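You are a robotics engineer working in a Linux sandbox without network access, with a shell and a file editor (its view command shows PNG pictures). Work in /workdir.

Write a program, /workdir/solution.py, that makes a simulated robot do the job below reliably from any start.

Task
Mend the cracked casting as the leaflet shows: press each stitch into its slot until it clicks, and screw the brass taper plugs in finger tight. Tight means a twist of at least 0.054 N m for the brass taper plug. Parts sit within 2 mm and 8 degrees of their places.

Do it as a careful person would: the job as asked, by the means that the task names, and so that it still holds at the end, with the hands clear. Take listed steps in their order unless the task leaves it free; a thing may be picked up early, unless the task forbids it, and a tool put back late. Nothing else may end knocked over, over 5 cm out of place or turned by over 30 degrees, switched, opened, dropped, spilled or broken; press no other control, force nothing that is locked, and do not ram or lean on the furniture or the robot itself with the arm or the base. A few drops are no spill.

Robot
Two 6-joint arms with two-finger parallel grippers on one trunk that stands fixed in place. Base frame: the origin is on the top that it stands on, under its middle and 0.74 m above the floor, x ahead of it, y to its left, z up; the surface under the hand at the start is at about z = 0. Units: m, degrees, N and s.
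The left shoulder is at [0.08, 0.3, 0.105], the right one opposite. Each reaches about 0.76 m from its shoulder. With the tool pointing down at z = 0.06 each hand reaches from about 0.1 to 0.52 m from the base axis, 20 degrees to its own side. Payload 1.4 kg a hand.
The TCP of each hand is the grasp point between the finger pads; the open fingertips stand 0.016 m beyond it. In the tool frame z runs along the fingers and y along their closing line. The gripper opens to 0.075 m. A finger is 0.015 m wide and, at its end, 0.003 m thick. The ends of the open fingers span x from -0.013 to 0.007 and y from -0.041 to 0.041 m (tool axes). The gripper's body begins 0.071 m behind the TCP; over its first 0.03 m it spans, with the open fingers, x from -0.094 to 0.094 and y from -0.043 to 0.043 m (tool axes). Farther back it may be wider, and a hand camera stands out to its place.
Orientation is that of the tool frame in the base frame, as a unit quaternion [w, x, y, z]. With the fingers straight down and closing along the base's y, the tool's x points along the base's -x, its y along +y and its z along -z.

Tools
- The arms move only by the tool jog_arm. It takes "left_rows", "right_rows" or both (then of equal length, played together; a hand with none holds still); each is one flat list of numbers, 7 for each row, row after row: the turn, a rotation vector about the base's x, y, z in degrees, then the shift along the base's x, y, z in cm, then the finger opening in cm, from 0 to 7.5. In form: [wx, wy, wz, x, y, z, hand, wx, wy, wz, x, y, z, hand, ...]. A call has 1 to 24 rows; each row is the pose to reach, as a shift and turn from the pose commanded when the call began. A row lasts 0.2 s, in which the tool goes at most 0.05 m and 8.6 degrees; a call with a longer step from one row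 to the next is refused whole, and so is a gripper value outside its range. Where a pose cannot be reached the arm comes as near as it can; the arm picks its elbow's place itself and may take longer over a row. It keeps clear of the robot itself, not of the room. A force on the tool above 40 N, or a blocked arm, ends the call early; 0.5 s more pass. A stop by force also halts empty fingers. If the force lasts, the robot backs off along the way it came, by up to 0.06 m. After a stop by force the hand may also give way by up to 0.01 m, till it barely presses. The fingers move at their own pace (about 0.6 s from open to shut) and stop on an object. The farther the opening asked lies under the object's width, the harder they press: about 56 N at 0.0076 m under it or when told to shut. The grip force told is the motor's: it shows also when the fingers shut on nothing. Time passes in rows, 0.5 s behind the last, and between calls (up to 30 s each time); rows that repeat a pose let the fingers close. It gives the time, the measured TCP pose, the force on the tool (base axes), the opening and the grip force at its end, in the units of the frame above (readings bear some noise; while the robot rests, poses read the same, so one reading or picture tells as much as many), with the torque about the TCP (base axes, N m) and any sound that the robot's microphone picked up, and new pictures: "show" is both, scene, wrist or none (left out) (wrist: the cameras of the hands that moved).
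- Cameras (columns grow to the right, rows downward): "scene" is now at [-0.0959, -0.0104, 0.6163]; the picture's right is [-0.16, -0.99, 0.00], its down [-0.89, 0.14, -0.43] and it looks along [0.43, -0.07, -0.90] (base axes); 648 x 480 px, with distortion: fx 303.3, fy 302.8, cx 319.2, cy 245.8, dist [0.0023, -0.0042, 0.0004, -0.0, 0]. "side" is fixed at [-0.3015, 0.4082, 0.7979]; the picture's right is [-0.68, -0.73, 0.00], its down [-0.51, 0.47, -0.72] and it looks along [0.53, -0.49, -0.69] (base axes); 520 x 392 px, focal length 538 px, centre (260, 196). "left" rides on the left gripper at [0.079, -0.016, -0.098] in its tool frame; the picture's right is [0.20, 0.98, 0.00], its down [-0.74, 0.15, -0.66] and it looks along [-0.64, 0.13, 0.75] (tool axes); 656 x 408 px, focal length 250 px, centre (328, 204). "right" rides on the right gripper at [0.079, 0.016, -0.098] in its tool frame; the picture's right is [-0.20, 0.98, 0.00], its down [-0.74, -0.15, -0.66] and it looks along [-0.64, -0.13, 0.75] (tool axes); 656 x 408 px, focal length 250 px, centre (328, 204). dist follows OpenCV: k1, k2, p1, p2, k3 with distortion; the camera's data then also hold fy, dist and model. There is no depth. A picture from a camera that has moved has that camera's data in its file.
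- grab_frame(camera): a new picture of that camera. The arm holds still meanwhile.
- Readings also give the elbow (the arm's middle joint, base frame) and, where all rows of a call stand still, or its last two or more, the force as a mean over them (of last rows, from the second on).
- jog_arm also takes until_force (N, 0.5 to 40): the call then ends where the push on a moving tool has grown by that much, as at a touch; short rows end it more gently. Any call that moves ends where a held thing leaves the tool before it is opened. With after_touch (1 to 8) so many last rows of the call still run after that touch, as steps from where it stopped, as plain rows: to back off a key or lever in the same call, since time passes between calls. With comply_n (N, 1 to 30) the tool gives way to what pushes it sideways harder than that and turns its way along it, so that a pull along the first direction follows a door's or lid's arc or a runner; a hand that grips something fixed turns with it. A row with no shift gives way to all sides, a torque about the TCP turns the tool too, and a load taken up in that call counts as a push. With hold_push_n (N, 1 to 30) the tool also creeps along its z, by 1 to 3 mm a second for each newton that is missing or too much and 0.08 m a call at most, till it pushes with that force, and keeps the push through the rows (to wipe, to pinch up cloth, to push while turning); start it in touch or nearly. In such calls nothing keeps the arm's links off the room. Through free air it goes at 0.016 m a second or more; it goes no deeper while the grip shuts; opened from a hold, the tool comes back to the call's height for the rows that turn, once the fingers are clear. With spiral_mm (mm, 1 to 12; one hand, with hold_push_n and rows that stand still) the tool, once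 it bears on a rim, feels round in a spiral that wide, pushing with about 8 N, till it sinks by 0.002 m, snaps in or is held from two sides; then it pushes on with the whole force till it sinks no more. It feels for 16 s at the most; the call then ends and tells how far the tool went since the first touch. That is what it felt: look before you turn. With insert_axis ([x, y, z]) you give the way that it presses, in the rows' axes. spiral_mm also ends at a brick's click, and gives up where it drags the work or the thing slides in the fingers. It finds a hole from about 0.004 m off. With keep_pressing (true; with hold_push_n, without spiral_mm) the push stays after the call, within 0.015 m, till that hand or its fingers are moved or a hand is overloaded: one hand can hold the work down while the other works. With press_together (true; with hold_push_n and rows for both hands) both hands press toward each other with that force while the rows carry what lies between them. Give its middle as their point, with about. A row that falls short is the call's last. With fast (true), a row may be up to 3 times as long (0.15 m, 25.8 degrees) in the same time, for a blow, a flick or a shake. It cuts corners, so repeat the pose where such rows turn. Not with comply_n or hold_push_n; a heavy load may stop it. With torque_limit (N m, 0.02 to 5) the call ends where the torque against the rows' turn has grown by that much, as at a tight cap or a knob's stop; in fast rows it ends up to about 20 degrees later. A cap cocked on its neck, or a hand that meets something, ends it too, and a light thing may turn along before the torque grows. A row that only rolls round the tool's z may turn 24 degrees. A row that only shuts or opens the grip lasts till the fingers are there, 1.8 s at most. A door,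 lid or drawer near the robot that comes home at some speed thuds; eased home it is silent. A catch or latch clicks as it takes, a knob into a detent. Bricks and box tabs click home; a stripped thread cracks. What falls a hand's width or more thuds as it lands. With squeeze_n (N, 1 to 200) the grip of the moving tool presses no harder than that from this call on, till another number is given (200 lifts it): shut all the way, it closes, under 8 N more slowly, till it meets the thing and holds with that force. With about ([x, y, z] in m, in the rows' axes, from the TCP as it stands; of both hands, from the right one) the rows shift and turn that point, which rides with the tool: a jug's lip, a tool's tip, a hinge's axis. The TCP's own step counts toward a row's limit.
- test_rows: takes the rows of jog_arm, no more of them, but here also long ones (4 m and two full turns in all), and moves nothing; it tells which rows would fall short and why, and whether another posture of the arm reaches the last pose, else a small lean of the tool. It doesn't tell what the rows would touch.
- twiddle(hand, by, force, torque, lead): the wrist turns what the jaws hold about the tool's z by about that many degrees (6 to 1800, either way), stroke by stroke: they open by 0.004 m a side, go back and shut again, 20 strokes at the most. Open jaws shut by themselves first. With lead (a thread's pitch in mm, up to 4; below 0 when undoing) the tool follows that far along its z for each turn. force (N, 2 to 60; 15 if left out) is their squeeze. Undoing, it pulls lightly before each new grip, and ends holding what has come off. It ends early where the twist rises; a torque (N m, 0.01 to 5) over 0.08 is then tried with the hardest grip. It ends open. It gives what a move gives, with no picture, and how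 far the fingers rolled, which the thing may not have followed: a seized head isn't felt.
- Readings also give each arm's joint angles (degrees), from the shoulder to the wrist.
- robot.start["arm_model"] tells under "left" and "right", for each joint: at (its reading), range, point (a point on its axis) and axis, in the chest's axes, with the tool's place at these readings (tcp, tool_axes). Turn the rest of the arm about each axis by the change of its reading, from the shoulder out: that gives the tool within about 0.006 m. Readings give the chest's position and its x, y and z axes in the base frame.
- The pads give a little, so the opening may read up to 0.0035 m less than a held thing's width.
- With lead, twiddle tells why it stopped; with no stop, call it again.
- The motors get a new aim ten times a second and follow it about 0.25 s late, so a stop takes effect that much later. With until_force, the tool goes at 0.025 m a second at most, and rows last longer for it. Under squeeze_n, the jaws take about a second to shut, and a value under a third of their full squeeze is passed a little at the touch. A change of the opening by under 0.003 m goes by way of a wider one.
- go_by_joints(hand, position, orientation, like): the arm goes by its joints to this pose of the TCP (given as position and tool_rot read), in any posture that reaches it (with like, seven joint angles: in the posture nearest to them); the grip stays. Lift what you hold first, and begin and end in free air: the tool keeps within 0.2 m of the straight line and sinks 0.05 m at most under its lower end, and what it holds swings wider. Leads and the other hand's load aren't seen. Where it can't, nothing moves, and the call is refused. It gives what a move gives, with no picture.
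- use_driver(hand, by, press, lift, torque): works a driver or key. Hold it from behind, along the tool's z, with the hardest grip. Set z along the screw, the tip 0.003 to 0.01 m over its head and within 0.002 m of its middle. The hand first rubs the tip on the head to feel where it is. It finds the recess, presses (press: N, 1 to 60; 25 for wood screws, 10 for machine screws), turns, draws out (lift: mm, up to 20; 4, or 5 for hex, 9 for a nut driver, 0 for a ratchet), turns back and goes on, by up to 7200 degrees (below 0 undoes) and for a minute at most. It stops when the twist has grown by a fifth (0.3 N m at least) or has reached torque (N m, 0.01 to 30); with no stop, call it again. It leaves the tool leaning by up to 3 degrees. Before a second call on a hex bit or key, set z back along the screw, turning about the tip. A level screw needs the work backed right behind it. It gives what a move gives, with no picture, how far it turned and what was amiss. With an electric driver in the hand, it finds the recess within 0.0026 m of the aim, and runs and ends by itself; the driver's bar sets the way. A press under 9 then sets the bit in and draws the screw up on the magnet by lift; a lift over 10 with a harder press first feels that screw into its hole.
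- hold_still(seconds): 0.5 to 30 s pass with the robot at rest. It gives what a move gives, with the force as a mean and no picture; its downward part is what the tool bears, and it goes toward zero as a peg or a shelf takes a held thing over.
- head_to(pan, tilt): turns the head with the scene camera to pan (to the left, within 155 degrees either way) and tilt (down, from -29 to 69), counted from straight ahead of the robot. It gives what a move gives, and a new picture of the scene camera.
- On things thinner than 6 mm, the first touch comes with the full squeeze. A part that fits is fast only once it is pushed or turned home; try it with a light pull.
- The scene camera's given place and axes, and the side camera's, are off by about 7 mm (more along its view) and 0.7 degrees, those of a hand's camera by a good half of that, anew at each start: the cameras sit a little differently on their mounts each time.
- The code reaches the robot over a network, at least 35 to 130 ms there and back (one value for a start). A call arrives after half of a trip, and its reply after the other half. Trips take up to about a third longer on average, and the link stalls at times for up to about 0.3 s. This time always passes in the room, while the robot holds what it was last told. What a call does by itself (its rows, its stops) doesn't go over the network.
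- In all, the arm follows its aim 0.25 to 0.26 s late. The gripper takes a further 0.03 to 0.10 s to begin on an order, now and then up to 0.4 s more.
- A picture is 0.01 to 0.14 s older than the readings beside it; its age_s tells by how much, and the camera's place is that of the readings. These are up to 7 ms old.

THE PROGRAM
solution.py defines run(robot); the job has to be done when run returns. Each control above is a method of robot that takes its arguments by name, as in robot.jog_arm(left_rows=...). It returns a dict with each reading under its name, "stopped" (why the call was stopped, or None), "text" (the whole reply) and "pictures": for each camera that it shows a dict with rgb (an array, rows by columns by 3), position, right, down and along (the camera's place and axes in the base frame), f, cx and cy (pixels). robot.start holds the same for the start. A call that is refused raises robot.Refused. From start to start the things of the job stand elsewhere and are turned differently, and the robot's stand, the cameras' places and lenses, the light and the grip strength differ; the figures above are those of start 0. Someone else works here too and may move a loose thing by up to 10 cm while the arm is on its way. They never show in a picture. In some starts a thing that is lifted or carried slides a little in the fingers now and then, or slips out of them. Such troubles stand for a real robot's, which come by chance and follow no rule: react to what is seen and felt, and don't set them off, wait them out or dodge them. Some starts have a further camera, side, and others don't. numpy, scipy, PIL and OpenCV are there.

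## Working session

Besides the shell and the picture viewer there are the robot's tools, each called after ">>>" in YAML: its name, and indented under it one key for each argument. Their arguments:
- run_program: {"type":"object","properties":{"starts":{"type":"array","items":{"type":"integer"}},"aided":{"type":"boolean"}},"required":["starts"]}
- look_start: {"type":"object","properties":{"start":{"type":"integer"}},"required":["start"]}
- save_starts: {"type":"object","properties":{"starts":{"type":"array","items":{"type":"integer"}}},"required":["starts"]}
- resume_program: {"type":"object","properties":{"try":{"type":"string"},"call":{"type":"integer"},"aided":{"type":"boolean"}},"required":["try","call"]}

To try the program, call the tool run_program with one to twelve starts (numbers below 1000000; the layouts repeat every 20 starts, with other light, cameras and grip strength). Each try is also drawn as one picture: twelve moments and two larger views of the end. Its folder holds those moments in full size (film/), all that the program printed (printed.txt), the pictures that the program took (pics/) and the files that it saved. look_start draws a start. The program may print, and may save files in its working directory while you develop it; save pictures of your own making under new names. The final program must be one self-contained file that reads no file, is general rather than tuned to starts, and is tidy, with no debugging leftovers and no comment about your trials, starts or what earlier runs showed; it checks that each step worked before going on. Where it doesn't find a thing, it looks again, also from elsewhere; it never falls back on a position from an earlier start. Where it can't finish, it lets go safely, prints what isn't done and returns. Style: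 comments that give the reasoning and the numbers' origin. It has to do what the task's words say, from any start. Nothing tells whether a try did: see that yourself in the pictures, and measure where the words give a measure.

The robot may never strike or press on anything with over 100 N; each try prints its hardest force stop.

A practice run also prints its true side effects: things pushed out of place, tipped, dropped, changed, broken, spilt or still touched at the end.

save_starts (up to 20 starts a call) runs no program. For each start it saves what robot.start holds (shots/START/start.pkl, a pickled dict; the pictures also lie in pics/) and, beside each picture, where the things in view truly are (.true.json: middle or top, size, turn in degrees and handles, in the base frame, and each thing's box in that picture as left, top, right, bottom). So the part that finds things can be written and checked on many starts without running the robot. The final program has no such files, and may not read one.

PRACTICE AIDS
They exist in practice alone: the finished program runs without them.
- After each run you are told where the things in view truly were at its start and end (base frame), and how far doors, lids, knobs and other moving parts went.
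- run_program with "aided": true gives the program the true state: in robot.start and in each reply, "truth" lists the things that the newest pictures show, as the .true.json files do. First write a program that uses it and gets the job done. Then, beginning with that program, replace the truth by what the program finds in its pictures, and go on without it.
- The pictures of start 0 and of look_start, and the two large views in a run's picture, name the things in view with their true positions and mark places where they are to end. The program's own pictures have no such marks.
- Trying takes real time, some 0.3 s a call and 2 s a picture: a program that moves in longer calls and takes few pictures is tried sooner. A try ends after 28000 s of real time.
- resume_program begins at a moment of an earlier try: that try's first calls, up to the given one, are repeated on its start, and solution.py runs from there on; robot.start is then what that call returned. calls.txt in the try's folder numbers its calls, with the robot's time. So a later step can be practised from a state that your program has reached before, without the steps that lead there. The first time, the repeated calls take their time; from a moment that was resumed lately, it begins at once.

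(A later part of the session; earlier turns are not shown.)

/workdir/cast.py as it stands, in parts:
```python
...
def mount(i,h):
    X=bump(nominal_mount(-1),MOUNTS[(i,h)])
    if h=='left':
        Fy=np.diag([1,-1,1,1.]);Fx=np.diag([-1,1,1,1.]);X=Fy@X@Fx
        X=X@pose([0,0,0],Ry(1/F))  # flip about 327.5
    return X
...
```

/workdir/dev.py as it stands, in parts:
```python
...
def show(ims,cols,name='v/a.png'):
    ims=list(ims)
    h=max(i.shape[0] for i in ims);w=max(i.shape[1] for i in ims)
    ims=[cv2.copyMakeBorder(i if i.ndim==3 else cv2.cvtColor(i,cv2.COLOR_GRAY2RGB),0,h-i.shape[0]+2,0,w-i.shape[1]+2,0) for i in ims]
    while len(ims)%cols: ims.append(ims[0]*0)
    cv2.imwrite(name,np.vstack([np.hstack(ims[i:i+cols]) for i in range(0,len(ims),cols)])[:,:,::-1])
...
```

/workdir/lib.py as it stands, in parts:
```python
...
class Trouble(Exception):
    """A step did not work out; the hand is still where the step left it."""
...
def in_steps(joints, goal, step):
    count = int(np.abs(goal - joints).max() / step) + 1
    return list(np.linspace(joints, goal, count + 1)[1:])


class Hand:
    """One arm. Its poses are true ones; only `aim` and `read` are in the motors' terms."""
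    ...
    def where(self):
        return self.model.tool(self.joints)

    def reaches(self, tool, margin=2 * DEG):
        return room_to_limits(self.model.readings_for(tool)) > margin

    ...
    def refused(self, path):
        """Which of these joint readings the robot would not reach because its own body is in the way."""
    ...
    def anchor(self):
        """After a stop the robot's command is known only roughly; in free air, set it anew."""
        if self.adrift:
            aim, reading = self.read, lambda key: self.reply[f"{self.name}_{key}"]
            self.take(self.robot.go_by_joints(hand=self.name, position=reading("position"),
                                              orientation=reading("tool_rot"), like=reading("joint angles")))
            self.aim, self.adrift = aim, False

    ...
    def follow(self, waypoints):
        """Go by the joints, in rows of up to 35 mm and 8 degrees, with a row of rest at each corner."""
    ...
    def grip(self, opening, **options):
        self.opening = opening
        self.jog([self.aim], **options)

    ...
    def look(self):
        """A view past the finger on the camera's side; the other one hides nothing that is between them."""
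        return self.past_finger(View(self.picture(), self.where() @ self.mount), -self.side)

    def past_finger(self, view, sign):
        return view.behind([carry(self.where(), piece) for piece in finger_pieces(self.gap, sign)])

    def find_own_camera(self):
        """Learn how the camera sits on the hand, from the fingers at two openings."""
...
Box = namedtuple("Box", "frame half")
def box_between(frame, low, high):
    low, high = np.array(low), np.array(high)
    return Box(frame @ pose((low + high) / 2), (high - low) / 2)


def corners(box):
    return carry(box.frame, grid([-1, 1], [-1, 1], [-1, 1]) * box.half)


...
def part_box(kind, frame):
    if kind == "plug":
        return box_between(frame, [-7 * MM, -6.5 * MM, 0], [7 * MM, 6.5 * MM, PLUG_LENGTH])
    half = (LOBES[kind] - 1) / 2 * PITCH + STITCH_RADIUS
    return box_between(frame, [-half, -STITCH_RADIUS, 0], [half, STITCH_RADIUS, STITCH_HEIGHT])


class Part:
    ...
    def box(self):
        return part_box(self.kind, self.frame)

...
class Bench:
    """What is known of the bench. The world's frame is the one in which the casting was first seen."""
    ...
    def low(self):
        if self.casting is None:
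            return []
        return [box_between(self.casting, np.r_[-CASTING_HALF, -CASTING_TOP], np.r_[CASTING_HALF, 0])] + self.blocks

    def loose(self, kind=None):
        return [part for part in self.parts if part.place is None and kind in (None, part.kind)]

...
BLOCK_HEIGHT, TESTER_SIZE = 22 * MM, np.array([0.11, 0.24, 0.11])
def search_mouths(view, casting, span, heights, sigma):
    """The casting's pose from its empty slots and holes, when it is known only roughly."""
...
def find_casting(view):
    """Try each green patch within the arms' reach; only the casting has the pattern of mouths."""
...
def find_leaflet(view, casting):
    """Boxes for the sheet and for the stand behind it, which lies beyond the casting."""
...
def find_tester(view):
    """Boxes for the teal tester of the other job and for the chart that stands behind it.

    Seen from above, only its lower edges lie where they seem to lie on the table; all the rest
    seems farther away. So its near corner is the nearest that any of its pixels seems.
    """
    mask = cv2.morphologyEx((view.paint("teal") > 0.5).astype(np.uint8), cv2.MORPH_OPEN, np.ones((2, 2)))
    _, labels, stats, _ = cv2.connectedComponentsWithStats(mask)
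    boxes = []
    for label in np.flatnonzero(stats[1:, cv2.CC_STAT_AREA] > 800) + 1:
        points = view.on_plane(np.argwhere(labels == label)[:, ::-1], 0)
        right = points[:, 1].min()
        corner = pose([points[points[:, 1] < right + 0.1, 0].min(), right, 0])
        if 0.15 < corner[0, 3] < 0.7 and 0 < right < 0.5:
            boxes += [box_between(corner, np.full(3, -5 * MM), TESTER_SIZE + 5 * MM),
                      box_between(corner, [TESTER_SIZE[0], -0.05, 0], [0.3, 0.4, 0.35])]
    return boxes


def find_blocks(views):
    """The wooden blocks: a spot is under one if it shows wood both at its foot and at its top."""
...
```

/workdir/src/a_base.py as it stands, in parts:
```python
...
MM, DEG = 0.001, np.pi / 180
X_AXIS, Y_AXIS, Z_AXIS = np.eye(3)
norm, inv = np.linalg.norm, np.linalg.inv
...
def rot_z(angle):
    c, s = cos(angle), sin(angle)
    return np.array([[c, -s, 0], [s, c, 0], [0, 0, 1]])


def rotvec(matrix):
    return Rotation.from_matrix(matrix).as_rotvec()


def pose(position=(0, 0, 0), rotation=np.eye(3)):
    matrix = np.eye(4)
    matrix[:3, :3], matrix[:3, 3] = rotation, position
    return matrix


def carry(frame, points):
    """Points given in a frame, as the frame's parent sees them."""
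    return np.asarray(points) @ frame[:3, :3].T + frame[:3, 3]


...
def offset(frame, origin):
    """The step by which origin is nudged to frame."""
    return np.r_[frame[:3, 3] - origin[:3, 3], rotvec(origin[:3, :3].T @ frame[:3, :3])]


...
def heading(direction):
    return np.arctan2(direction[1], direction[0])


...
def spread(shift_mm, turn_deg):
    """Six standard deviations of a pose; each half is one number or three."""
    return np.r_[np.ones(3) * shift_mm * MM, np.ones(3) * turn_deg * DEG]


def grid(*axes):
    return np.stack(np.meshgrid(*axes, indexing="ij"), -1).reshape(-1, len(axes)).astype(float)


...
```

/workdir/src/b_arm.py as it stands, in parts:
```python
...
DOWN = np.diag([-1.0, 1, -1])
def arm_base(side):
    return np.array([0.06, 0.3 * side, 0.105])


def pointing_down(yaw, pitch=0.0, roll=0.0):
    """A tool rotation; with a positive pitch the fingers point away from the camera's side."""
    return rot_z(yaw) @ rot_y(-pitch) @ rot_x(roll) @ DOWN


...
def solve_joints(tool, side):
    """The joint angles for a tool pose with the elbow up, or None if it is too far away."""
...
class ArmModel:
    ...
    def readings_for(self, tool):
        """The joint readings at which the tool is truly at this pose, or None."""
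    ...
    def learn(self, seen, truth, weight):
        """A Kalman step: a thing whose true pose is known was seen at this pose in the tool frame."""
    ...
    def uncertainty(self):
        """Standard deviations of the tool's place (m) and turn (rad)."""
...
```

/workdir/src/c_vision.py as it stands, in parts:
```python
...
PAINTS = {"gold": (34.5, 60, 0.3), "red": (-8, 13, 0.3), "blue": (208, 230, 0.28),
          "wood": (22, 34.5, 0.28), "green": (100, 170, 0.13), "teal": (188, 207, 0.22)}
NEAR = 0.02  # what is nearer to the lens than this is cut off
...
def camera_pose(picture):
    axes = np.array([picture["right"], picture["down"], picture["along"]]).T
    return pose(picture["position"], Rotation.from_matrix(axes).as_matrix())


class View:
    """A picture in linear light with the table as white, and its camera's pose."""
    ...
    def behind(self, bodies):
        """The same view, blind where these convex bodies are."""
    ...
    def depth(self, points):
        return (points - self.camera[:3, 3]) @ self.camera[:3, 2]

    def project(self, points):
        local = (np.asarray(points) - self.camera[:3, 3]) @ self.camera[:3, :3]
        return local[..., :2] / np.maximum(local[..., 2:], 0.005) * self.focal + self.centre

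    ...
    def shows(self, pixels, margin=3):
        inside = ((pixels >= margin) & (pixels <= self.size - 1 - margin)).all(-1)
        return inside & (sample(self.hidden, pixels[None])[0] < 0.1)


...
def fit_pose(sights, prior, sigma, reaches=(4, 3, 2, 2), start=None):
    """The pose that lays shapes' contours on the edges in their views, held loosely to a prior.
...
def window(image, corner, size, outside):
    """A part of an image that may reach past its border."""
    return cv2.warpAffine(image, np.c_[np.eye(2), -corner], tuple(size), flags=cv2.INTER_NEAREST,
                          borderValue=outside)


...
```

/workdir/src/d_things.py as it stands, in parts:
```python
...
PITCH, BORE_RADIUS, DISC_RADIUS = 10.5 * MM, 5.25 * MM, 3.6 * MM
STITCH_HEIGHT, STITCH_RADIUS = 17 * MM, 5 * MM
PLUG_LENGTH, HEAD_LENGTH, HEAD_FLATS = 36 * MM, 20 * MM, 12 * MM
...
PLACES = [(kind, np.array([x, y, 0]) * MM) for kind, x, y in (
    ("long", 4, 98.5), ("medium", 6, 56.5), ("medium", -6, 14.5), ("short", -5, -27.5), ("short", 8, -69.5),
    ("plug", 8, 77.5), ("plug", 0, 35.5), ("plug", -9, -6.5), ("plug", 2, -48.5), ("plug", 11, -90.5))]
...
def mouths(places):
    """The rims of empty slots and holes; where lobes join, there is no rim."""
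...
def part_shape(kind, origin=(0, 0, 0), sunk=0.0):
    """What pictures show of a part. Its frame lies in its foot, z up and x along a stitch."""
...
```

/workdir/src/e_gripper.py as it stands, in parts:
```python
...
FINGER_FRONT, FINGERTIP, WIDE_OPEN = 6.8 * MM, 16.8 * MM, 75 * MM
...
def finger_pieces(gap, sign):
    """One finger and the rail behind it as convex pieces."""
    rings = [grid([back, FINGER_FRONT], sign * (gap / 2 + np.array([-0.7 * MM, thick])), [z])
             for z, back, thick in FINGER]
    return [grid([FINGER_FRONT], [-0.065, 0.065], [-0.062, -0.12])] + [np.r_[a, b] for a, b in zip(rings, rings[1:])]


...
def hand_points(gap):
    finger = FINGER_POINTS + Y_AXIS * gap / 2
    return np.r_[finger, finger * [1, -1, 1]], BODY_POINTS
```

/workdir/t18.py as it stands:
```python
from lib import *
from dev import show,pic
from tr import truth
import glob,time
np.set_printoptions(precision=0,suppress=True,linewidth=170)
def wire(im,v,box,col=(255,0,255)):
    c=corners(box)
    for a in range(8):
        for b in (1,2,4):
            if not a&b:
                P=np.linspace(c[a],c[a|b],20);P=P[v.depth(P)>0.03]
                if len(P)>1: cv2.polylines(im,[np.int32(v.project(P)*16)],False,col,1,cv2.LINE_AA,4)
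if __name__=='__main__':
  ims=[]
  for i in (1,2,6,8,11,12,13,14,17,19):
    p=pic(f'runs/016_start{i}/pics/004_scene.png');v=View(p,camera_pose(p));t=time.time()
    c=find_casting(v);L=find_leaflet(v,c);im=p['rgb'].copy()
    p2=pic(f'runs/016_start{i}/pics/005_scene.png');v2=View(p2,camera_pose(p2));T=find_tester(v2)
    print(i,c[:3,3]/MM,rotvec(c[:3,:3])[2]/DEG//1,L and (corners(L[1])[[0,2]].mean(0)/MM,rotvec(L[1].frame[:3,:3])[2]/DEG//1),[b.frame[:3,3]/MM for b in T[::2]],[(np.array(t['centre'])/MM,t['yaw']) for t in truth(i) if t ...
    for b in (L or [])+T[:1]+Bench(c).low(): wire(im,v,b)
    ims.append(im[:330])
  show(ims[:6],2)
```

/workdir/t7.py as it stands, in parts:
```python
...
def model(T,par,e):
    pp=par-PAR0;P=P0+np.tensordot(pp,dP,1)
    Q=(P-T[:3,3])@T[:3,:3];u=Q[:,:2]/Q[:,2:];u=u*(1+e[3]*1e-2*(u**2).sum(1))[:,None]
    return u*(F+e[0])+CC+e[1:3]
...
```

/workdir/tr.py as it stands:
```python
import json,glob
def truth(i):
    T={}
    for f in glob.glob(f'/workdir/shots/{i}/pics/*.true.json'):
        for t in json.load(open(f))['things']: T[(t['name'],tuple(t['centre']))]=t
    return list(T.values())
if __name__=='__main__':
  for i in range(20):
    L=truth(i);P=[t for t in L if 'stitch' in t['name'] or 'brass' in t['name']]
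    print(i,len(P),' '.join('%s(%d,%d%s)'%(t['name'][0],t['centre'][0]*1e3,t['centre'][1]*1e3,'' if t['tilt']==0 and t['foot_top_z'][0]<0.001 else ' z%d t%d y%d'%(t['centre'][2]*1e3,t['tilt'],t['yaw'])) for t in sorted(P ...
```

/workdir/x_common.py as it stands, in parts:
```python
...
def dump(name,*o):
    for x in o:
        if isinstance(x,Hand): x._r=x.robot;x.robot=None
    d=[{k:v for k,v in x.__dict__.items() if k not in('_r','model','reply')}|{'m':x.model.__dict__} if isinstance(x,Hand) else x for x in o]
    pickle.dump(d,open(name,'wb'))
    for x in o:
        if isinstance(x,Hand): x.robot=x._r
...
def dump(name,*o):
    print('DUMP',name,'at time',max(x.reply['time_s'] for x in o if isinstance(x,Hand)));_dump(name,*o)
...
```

View /workdir/v/a.png

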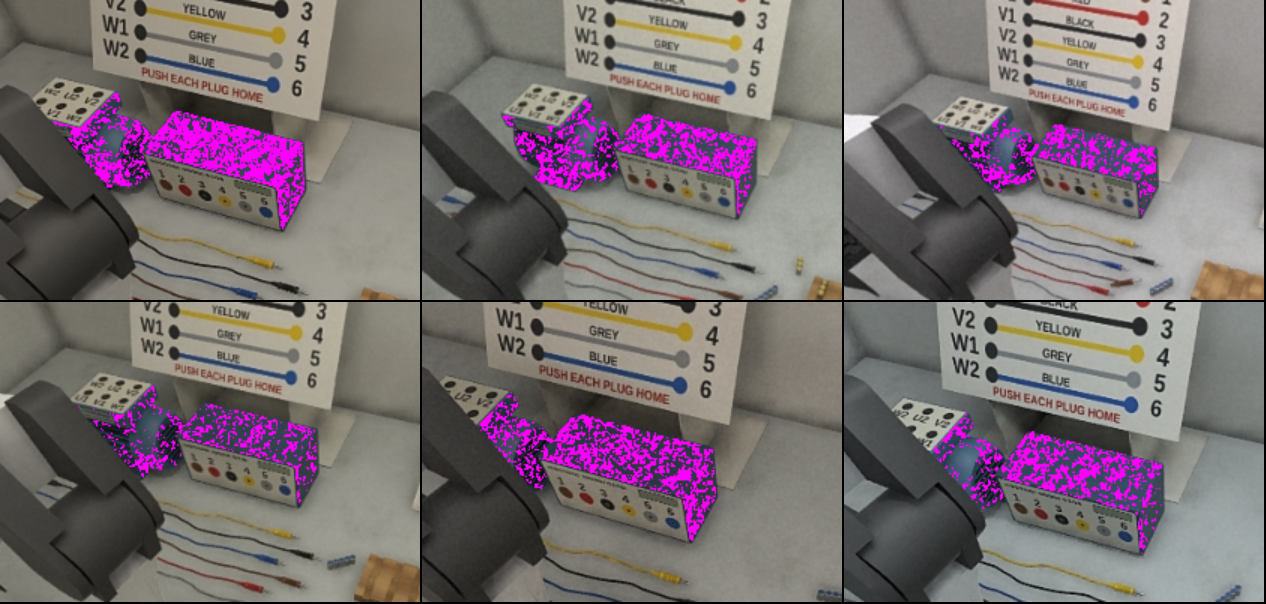

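```bash
cd /workdir && sed -i 's/"teal": (188, 207, 0.22)/"teal": (188, 224, 0.2)/' src/c_vision.py && cat > src/k_cell.py <<'E'
# ---------------------------------------------------------------- getting about and looking around

PARKED = np.array([-80, -10, 105, 70, 90, 0]) * DEG  # turned outwards, clear of the work and of the other arm
CRUISE = 62 * MM  # above a plug that stands on a block or on the casting
Held = namedtuple("Held", "part frame closing")  # the part's pose in the tool frame; its axis between the pads


class Cell:
    """Both arms and what they know of the bench. One arm works while the other is parked."""

    def __init__(self, robot):
        self.robot, self.bench = robot, Bench()
        self.hands, self.working = [Hand(robot, "right"), Hand(robot, "left")], None

    def load(self, hand, joints):
        """Points on what the hand carries."""
        if hand.held is None:
            return np.zeros((0, 3))
        return corners(part_box(hand.held.part.kind, hand.model.tool(joints) @ hand.held.frame))

    def lowest(self, hand, joints):
        points = carry(hand.model.tool(joints), np.concatenate(hand_points(hand.gap)))
        return np.r_[points, self.load(hand, joints)][:, 2].min()

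    def lifted(self, hand, joints, height):
        """Leaning the upper arm back lifts the hand, and never leaves the arm's reach."""
        while self.lowest(hand, joints) < height and joints[1] > -70 * DEG:
            joints = joints - np.eye(6)[1] * 1.5 * DEG
        return joints

    def route(self, hand, goal):
        """Up, across and down, at the least height that clears all; if need be by way of a roomy posture."""
        start = solve_joints(hand.aim, hand.side)
        tall = self.bench.tall + [part.box() for part in self.bench.loose() if part.middle()[2] > 22 * MM
                                  and not (hand.held and hand.held.part is part)]

        def room(joints):
            return self.bench.room(hand, joints, hand.gap, tall)

        margin = min(12 * MM, room(start) - 2 * MM, room(goal) - 2 * MM)
        roomy = np.r_[(start[0] + goal[0]) / 2, PARKED[1:]]
        for middle, height in product(([], [roomy]), CRUISE + np.array([0, 20, 45, 75, 110]) * MM):
            corners_ = [self.lifted(hand, joints, height) for joints in [start, *middle, goal]]
            across = [step for a, b in zip(corners_, corners_[1:]) for step in in_steps(a, b, 3 * DEG)]
            path = in_steps(start, corners_[0], 3 * DEG) + across + in_steps(corners_[-1], goal, 3 * DEG)
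            if (all(self.lowest(hand, joints) > CRUISE - 4 * MM for joints in across)
                    and all(room(joints) > margin for joints in path)
                    and not hand.refused(path[::-(len(path) // 22 + 1)][::-1])):
                return corners_ + [goal]
        raise Trouble("no free way")

    def park(self):
        if self.working:
            self.working.anchor()
            self.working.follow(self.route(self.working, PARKED))
            self.working = None

    def travel(self, hand, tool):
        if self.working is not hand:
            self.park()
            self.working = hand
        hand.anchor()
        hand.follow(self.route(hand, hand.readings_for(tool)))

    def find_big_things(self):
        """Get the arms out of the way, and find the casting and the tall things with the head's camera."""
        for hand in self.hands:
            hand.follow([hand.joints - np.eye(6)[1] * 10 * DEG, PARKED])
        casting = leaflet = None
        for pan, tilt in ((-15, 58), (0, 52), (-30, 52), (15, 62)):
            view = self.head_view(pan, tilt)
            casting = find_casting(view)
            leaflet = casting is not None and find_leaflet(view, casting)
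            if leaflet:
                break
        if not leaflet:
            raise Trouble("the casting and its leaflet were not found")
        self.bench = Bench(casting, leaflet + find_tester(self.head_view(20, 58)))

    def head_view(self, pan, tilt):
        picture = self.robot.head_to(pan=pan, tilt=tilt)["pictures"]["scene"]
        return View(picture, camera_pose(picture))

    def sight_casting(self, hand, view):
        """Correct the arm's model, and with it the view's camera, by where the casting appears."""
        bench, tool = self.bench, hand.where()
        placed = [part for part in bench.parts if part.place is not None]
        bodies = [corners(part.box()) for part in bench.parts if part.kind == "plug"
                  and not (hand.held and hand.held.part is part)]
        clear = hand.past_finger(view, hand.side).behind(bodies + [self.load(hand, hand.joints)])
        shift, turn = hand.model.uncertainty()
        if not placed and (shift > 4 * MM or turn > 1.2 * DEG):
            fit = search_mouths(clear, bench.casting, 60, range(-20, 21, 10), spread(30, 5))
        else:
            empty = [place for k, place in enumerate(PLACES) if k not in [part.place for part in placed]]
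            shapes = [mouths(empty)] if empty else []
            shapes += [part_shape(part.kind, PLACES[part.place][1] - Z_AXIS * SLOT_DEPTH)
                       for part in placed if part.kind != "plug"]
            fit = fit_pose([(clear, shape) for shape in shapes], bench.casting, spread(10, 3), (8, 5, 3, 2, 2))
        seen = fit.matched > max(40, 0.5 * fit.in_sight)
        if seen:
            hand.model.learn(inv(tool) @ fit.frame, bench.casting, fit.weight)
            view.camera = hand.where() @ hand.mount
        note("casting", hand.name, fit.matched, fit.in_sight, offset(hand.where(), tool) / spread(1, 1))  # DEV
        return seen

    def vantage(self, hand, tool):
        """Whether a pose is good for looking from: well within reach, and far from everything."""
        if not hand.reaches(tool, 4 * DEG):
            return False
        joints = hand.readings_for(tool)
        room = self.bench.room(hand, joints, hand.gap, self.bench.tall)
        return room > 15 * MM + hand.model.uncertainty()[0] and not hand.refused([joints])

    def calibrate(self, hand):
        """Learn an arm's errors by looking at the casting with the wrist turned in many ways."""
        centre, base = self.bench.casting[:3, 3], arm_base(hand.side)
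        sightings, camera_known = 0, False
        for turn, pitch, roll, aside in ((0, 0, 0, 0), (40, -10, 8, 0.06), (90, 10, 0, 0.07), (-45, 0, -8, -0.05),
                                         (-100, 15, 0, -0.04), (-20, 15, 6, 0.05), (20, -15, -6, -0.05)):
            rotation = pointing_down(heading(centre - base) + turn * DEG, pitch * DEG, roll * DEG)
            across = np.cross(Z_AXIS, centre - base) / norm(centre - base) * aside
            tools = (pose((centre + (base - centre) * share + across) * [1, 1, 0] + Z_AXIS * 0.105, rotation)
                     for share in np.arange(0, 0.7, 0.05))
            tool = next((tool for tool in tools if self.vantage(hand, tool)), None)
            if tool is None or not in_sight(tool @ hand.mount, centre[None], 0.5)[0]:
                continue
            self.travel(hand, tool)
            camera_known = camera_known or hand.find_own_camera()
            hand.grip(10 * MM)
            sightings += camera_known and self.sight_casting(hand, hand.look())
        if sightings < 2:
            raise Trouble(f"the {hand.name} hand's camera did not find the casting")

    def lookouts(self, spots):
        """Poses to look from, and for each which spots it shows from which of six directions."""
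        options = []
        for hand, azimuth, radius, turn in product(self.hands, range(-75, 91, 15), (0.22, 0.3, 0.38), range(-105, 106, 35)):
            out = -hand.side * azimuth * DEG
            place = arm_base(hand.side) + rot_z(out)[:, 0] * radius
            tool = pose([*place[:2], 0.1], pointing_down(out + turn * DEG, -10 * DEG))
            if 0.15 < place[0] and place[1] < 0.3 and hand.reaches(tool, 4 * DEG):
                camera = tool @ hand.mount
                direction = np.round(heading((camera[:3, 3] - spots).T) / (60 * DEG)) % 6
                shown = in_sight(camera, spots, 0.34) & ~behind_fingers(carry(inv(tool), spots), hand.mount)
                options.append((hand, tool, shown[:, None] & (direction[:, None] == np.arange(6))))
        return options

    def look_around(self, near=None):
        """Yield views of the bench, each time the one that shows most of what has been seen least."""
        spots = grid(np.arange(0.06, 0.56, 0.03), np.arange(-0.75, 0.42, 0.03), [0])
        likely = (np.abs(spots[:, 0] - 0.29) < 0.2) & (np.abs(spots[:, 1] + 0.18) < 0.5)
        wanted = np.ones((len(spots), 6)) * (0.05 + likely)[:, None]
        if near is not None:
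            wanted *= (1 + 200 * np.exp(-(norm(spots - near, axis=1) / 0.12) ** 2))[:, None]
        options = self.lookouts(spots)

        def worth(option):
            hand, tool, shown = option
            way = np.abs(hand.readings_for(tool) - hand.joints).max() if hand is self.working else 600 * DEG
            return (wanted * shown).sum() / (1 + way / (400 * DEG))

        while options:
            hand, tool, shown = options.pop(int(np.argmax([worth(option) for option in options])))
            if self.vantage(hand, tool):
                self.travel(hand, tool)
                view = hand.look()
                self.sight_casting(hand, view)
                wanted[shown.any(1)] *= 0.45
                wanted[shown] *= 0.2
                yield hand.past_finger(view, hand.side).behind([corners(box) for box in self.bench.tall])


def in_sight(camera, points, farthest):
    """Which points a hand's camera has well within its picture (656 x 408 px at 250 px focal length)."""
    local = carry(inv(camera), points)
    return (np.abs(local[:, :2]) < local[:, 2:] * [1.15, 0.72]).all(1) & (norm(local, axis=1) < farthest)


def behind_fingers(points, mount):
    """Which points, in the tool frame, the nearly shut fingers hide: a wedge behind their front face."""
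    eye = mount[:3, 3]
    front = eye + (points - eye) * (eye[0] - FINGER_FRONT) / np.maximum(eye[0] - points[:, :1], 1e-6)
    return (front[:, 2] < FINGERTIP + 3 * MM) & (np.abs(front[:, 1]) < 12 * MM + 0.3 * (FINGERTIP - front[:, 2]))


E
python3 - <<'E'
def sub(f,a,b):
    s=open(f).read();assert a in s,(f,a);open(f,'w').write(s.replace(a,b))
sub('/workdir/src/d_things.py','STITCH_HEIGHT, STITCH_RADIUS = 17 * MM, 5 * MM','STITCH_HEIGHT, STITCH_RADIUS, SLOT_DEPTH = 17 * MM, 5 * MM, 8 * MM')
E
cat build.py; cat > x_dev.py <<'E'
# ---- dev
import pickle,os,time
np.set_printoptions(precision=1,suppress=True,linewidth=200)
NOTES=[]
def note(*a):
    s=' '.join(('%.1f'%x if isinstance(x,(float,np.floating)) else str(x)) for x in a)
    with open('notes.txt','a') as f: f.write('%5.0f %s\n'%(CLOCK[0],s))
CLOCK=[0];TRUTH={}
_take=Hand.take
def take(self,reply):
    CLOCK[0]=reply['time_s']
    if reply.get('truth'): TRUTH['now']=reply['truth']
    if reply.get('stopped') or reply.get('heard'): note('   reply',reply.get('stopped'),reply.get('heard'))
    return _take(self,reply)
Hand.take=take
def vec(T): return np.r_[T[:3,3]/MM,rotvec(T[:3,:3]@DOWN)/DEG]
def pv(T): return np.r_[T[:3,3]/MM,rotvec(T[:3,:3])/DEG]
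PICS=[]
_pic=Hand.picture
def picture(self):
    p=_pic(self);PICS.append(dict(pic={k:v for k,v in p.items()},tool=self.where(),mount=self.mount,gap=self.gap,side=self.side,truth=self.reply.get('truth'),t=CLOCK[0]));return p
Hand.picture=picture
def plain(o):
    if isinstance(o,Box): return ('Box',o.frame,o.half)
    if isinstance(o,(list,tuple)): return [plain(x) for x in o]
    return o
E
cat > e10.py <<'E'
def run(robot):
    c=Cell(robot);c.find_big_things()
    for h in c.hands: c.calibrate(h)
    out=[]
    for k,v in zip(range(20),c.look_around()):
        d=dict(PICS[-1]);d['tool']=c.working.where();out.append(d);note('view',c.working.name,vec(d['tool']))
    c.park()
    pickle.dump(dict(views=out,casting=c.bench.casting,tall=plain(c.bench.tall),hands=[dict(mount=h.mount,**h.model.__dict__) for h in c.hands]),open('survey.pkl','wb'))
E
python3 build.py x_dev.py e10.py; python3 t18.py | cut -c60-
```

```text
import sys,glob
def build(extra=(),out='solution.py'):
    s=''.join(open(f).read().rstrip('\n')+'\n\n\n' for f in sorted(glob.glob('/workdir/src/*.py')))
    s+=''.join(open(f).read() for f in extra)
    open('/workdir/'+out,'w').write(s.rstrip('\n')+'\n')
if __name__=='__main__':
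    build((),'lib.py');build(sys.argv[1:])
.float64(2.0)) [array([450., 399.,  55.])] [(array([ 523., -308.,  133.]), -87.0), (array([460., 405.,  55.]), -90.0)] 0.2
.float64(11.0)) [array([515., 495.,  55.])] [] 0.2
.float64(7.0)) [array([529., 469.,  55.])] [] 0.2
.float64(3.0)) [array([525., 371.,  55.])] [(array([510., 355.,  55.]), -90.0)] 0.2
p.float64(-7.0)) [array([516., 518.,  55.])] [] 0.2
p.float64(-5.0)) [array([525., 509.,  55.])] [] 0.1
p.float64(-5.0)) [array([539., 426.,  55.])] [(array([510., 405.,  55.]), -90.0)] 0.1
p.float64(-8.0)) [array([546., 415.,  55.])] [(array([510., 405.,  55.]), -90.0)] 0.1
np.float64(-9.0)) [array([420., 407.,  55.])] [(array([410., 405.,  55.]), -90.0)] 0.2
p.float64(0.0)) [array([422., 362.,  55.])] [(array([410., 355.,  55.]), -90.0), (array([ 529., -218.,  133.]), -90.0)] 0.2
```

```bash
cd /workdir && python3 - <<'E'
def sub(f,a,b):
    s=open(f).read();assert a in s,(f,a);open(f,'w').write(s.replace(a,b))
sub('src/h_scene.py','box_between(corner, np.full(3, -5 * MM), TESTER_SIZE + 5 * MM)','box_between(corner, [-25 * MM, -15 * MM, 0], TESTER_SIZE + 5 * MM)')
sub('src/h_scene.py','seems farther away. So its near corner is the nearest that any of its pixels seems.','seems farther away. So its near corner is the nearest that any of its pixels seems, less a\n    margin for the very foot, which lies in shadow.')
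E
cat > ed.py <<'E'
def sub(f,a,b):
    f=f if f.startswith('/') or not f[1]=='_' or f.startswith('x_') else '/workdir/src/'+f
    s=open(f).read();assert s.count(a)==1,(f,s.count(a),a);open(f,'w').write(s.replace(a,b))
E
cat > build.py <<'E'
import sys,glob
def build(extra=(),out='solution.py',final=False):
    s=''.join(open(f).read().rstrip('\n')+'\n\n\n' for f in sorted(glob.glob('/workdir/src/*.py')))
    if final: s=''.join(l for l in s.splitlines(True) if not l.rstrip().endswith('# DEV'))
    s+=''.join(open(f).read() for f in extra)
    open('/workdir/'+out,'w').write(s.rstrip('\n')+'\n')
if __name__=='__main__':
    build((),'lib.py');open('/workdir/lib.py','a').write('\ndef note(*a): pass\n')
    build(sys.argv[1:],final=len(sys.argv)==1)
E
python3 build.py x_dev.py e10.py
```

```text
(no output)
```

>>> run_program:
  starts: [10]
  aided: true

```text
start 10: the program ran to its end; ended at 226 s after 112 calls; force stops 0; side effects: none; picture: runs/018_start10/film.png
truly, at the start (base frame, m): long stitch middle [0.131, -0.101, 0.009], turned 97.0 degrees; brass taper plug middle [0.223, -0.56, 0.018], turned 13.0 degrees; medium stitch middle [0.342, 0.085, 0.009], turned 2.0 degrees; brass taper plug middle [0.31, -0.344, 0.018], turned -50.0 degrees; medium stitch middle [0.37, 0.157, 0.005], turned -54.0 degrees; brass taper plug middle [0.336, -0.419, 0.006], turned 55.0 degrees; short stitch middle [0.14, -0.024, 0.009], turned -73.0 degrees; brass taper plug middle [0.144, -0.335, 0.018], turned -139.0 degrees; short stitch middle [0.134, -0.16, 0.009], turned -39.0 degrees; brass taper plug middle [0.173, -0.43, 0.006], turned 87.0 degrees; drilled block middle [0.259, -0.409, 0.011], turned -112.0 degrees; black plug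 middle [0.364, 0.195, 0.006], turned 149.0 degrees; yellow plug middle [0.285, 0.337, 0.006], turned 179.0 degrees; winding tester middle [0.41, 0.455, 0.055], turned -90.0 degrees; blue plug middle [0.221, 0.337, 0.006], turned 179.0 degrees; brown plug middle [0.189, 0.281, 0.006], turned 179.0 degrees
truly, at the end (base frame, m): long stitch middle [0.131, -0.101, 0.009], turned 97.0 degrees; brass taper plug middle [0.223, -0.56, 0.018], turned 13.0 degrees; medium stitch middle [0.342, 0.085, 0.009], turned 2.0 degrees; brass taper plug middle [0.31, -0.344, 0.018], turned -50.0 degrees; medium stitch middle [0.37, 0.157, 0.005], turned -54.0 degrees; brass taper plug middle [0.336, -0.419, 0.006], turned 55.0 degrees; short stitch middle [0.14, -0.024, 0.009], turned -73.0 degrees; brass taper plug middle [0.144, -0.335, 0.018], turned -139.0 degrees; short stitch middle [0.134, -0.16, 0.009], turned -39.0 degrees; brass taper plug middle [0.173, -0.43, 0.006], turned 87.0 degrees; red plug middle [0.157, 0.337, 0.006], turned 179.0 degrees; drilled block middle [0.259, -0.409, 0.011], turned -112.0 degrees; blue plug middle [0.221, 0.337, 0.006], turned 179.0 degrees; grey plug middle [0.125, 0.281, 0.006], turned 179.0 degrees; brown plug middle [0.189, 0.281, 0.006], turned 179.0 degrees; yellow plug middle [0.285, 0.337, 0.006], turned 179.0 degrees
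```

```bash
cd /workdir && cut -c1-100 runs/018_start10/notes.txt | awk '/casting/{c=$0} /view/{print c, "|", $3,$4,$5,$6,$7} NR<13' | cut -c1-130; cat > t20.py <<'E'
from t18 import *
import pickle,sys
def views_of(run):
    S=pickle.load(open(f'runs/{run}/survey.pkl','rb'));tall=[Box(b[1],b[2]) for b in S['tall']];V=[]
    for d in S['views']:
        v=View(d['pic'],d['tool']@d['mount'])
        V.append(v.behind([carry(d['tool'],p) for s in(-1,1) for p in finger_pieces(d['gap'],s)]+[corners(b) for b in tall]))
    T={}
    for d in S['views']:
        for t in d['truth'] or []: T[(t['name'],tuple(t['centre']))]=t
    return S,V,Bench(S['casting'],tall),list(T.values())
def tint(v):
    im=(np.sqrt(v.light.clip(0,1.3)/1.3)*255).astype('u1');im[v.hidden>0]=im[v.hidden>0]//2+np.uint8([0,60,0]);return im
if __name__=='__main__':
    S,V,B,T=views_of(sys.argv[1]);B.blocks=find_blocks(V);ims=[]
    for v in V[:12]:
        im=tint(v)
        for b in B.low(): wire(im,v,b)
        ims.append(cv2.resize(im,None,fx=0.7,fy=0.7,interpolation=cv2.INTER_AREA))
    print([(b.frame[:3,3]/MM,b.half*2/MM) for b in B.blocks]);show(ims,3)
E
python3 t20.py 018_start10
```

```text
   22 casting right 228 228 [ 2.1  4.6  0.7  0.9 -1.8 -2.4]
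   27 casting right 163 164 [ 2.1 -0.5 -0.4 -0.  -0.1  0.4]
   33 casting right 205 206 [ 1.1 -0.6 -0.3 -0.1 -0.1 -0.2]
   38 casting right 118 118 [-0.5 -2.6  0.8  0.1 -0.2  0.1]
   43 casting right 228 228 [ 0.2 -0.9  0.4  0.2 -0.2  0.2]
   48 casting right 228 228 [-1.1  1.6 -0.3 -0.3 -0.2 -0.2]
   68 casting left 54 58 [ 1.7  1.8 -3.7 -0.6  1.  -0.3]
   73 casting left 209 209 [ 1.6 -1.4  1.4  0.3 -0.4 -0.1]
   79 casting left 228 228 [ 1.3  1.2 -1.3  0.1  0.5 -0.3]
   84 casting left 165 165 [-1.6  2.5  0.4  0.6  0.   0.3]
   90 casting left 203 204 [-0.3 -0.   1.   0.  -0.4  0.2]
   95 casting left 0 0 [0. 0. 0. 0. 0. 0.]
   98 casting left 227 228 [ 0.4  0.9  0.3  0.2 -0.2 -0.2] | left [208.6 41.5 101.2 2.1
  102 casting left 0 3 [0. 0. 0. 0. 0. 0.] | left [272.2 89.6 99. -1.2
  106 casting left 160 161 [ 1.3  0.1  0.1  0.1 -0.4 -0. ] | left [160.3 -66.6 100.3 0.2
  118 casting right 0 4 [0. 0. 0. 0. 0. 0.] | right [ 250.9 -410.2 99.2
  124 casting right 48 48 [-0.1 -1.6 -0.1  0.2  0.1 -0. ] | right [ 317.6 -450.8 98.9
  129 casting right 111 111 [ 0.7 -0.8  0.2 -0.1 -0.2  0.3] | right [ 275.3 -243.5 98.7
  133 casting right 0 0 [0. 0. 0. 0. 0. 0.] | right [ 273.7 -510.5 101.4
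  143 casting right 183 184 [-0.  -0.6 -1.4 -0.4 -0.1  0.1] | right [326.4 -31.5 98.4 -12.4
  150 casting right 53 53 [ 0.1 -1.8 -0.1 -0.1 -0.1 -0.1] | right [ 171. -494.1 98.5
  156 casting right 127 127 [-0.4 -0.2  0.3 -0.3 -0.1  0.1] | right [ 346.4 -223. 100.1
  171 casting left 0 0 [0. 0. 0. 0. 0. 0.] | left [272.5 241.9 100.2 6.9
  174 casting left 0 0 [0. 0. 0. 0. 0. 0.] | left [ 424.1 200.7 98.3
  178 casting left 0 0 [0. 0. 0. 0. 0. 0.] | left [ 330.8 31.6 101.6
  182 casting left 7 8 [0. 0. 0. 0. 0. 0.] | left [ 248.6 189.7 100.1
  186 casting left 225 224 [-0.2  0.8  0.1  0.5 -0.1 -0.1] | left [ 248.2 -28. 99.9
  199 casting right 89 89 [-0.4 -0.6  0.4  0.  -0.2 -0. ] | right [ 278.8 -300.9 99.3
  207 casting right 166 166 [ 1.4 -0.  -0.7 -0.2 -0.5 -0.1] | right [ 329.9 -567. 98.8
  210 casting right 159 159 [-0.4 -0.2 -1.4 -0.2 -0.1  0.1] | right [ 250. -625.3 96.1
  214 casting right 72 72 [ 0.  -0.2  0.1 -0.1 -0.1 -0.1] | right [ 348.5 -377.5 98.4
  219 casting right 154 154 [ 0.7  0.1 -0.1  0.1 -0.2  0.1] | right [272.7 -86.2 99.4 -10.6
[(array([242.,  80.,  11.]), array([186.,  94.,  22.])), (array([ 260., -408.,   11.]), array([ 96., 146.,  22.]))]
```

View /workdir/v/a.png

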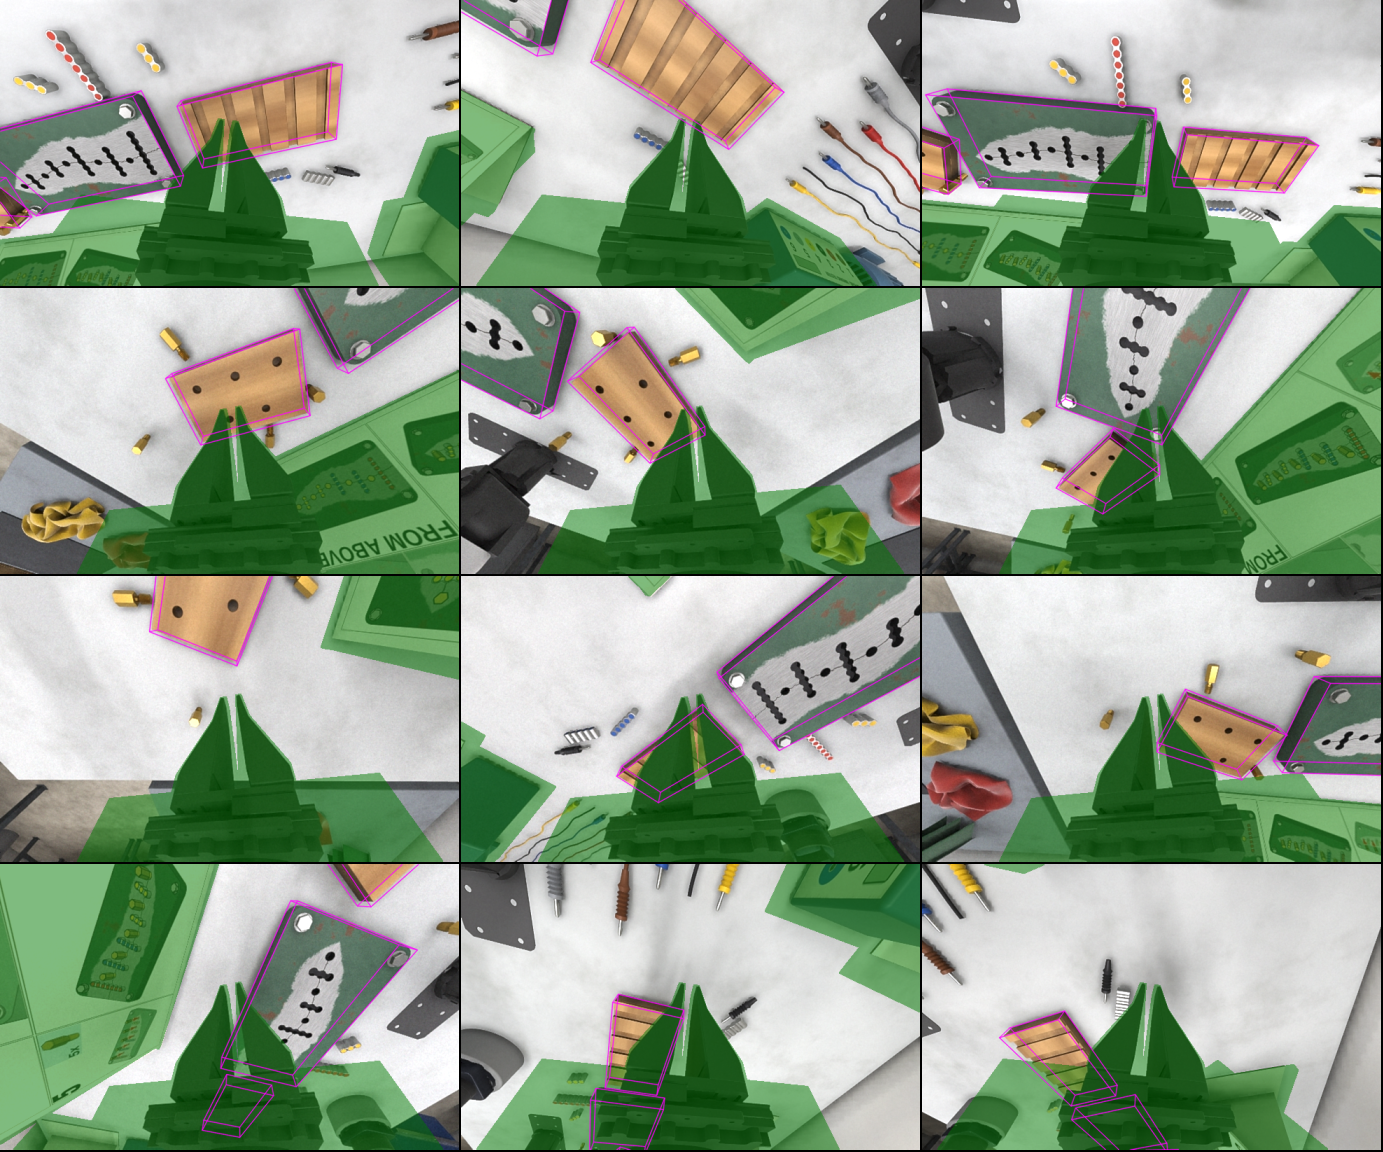

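```bash
cd /workdir && cat > t21.py <<'E'
from t20 import *
S,V,B,T=views_of('018_start10');ims=[]
P=np.array([.372,.158,.005])
for k,v in enumerate(V):
    p=v.project(P)
    if v.depth(P)>0.05 and v.shows(p[None],20)[0]:
        s=int(0.055*250/v.depth(P));im=window(tint(v),np.floor(p-s),(2*s,2*s),0);im=cv2.resize(im,(300,300),interpolation=cv2.INTER_CUBIC)
        cv2.putText(im,'%d az%d d%d'%(k,heading(v.camera[:3,3]-P)/DEG,norm(v.camera[:3,3]-P)/MM),(3,14),0,0.5,(255,0,255),1);ims.append(im)
show(ims,5)
E
python3 t21.py
```

```text
(no output)
```

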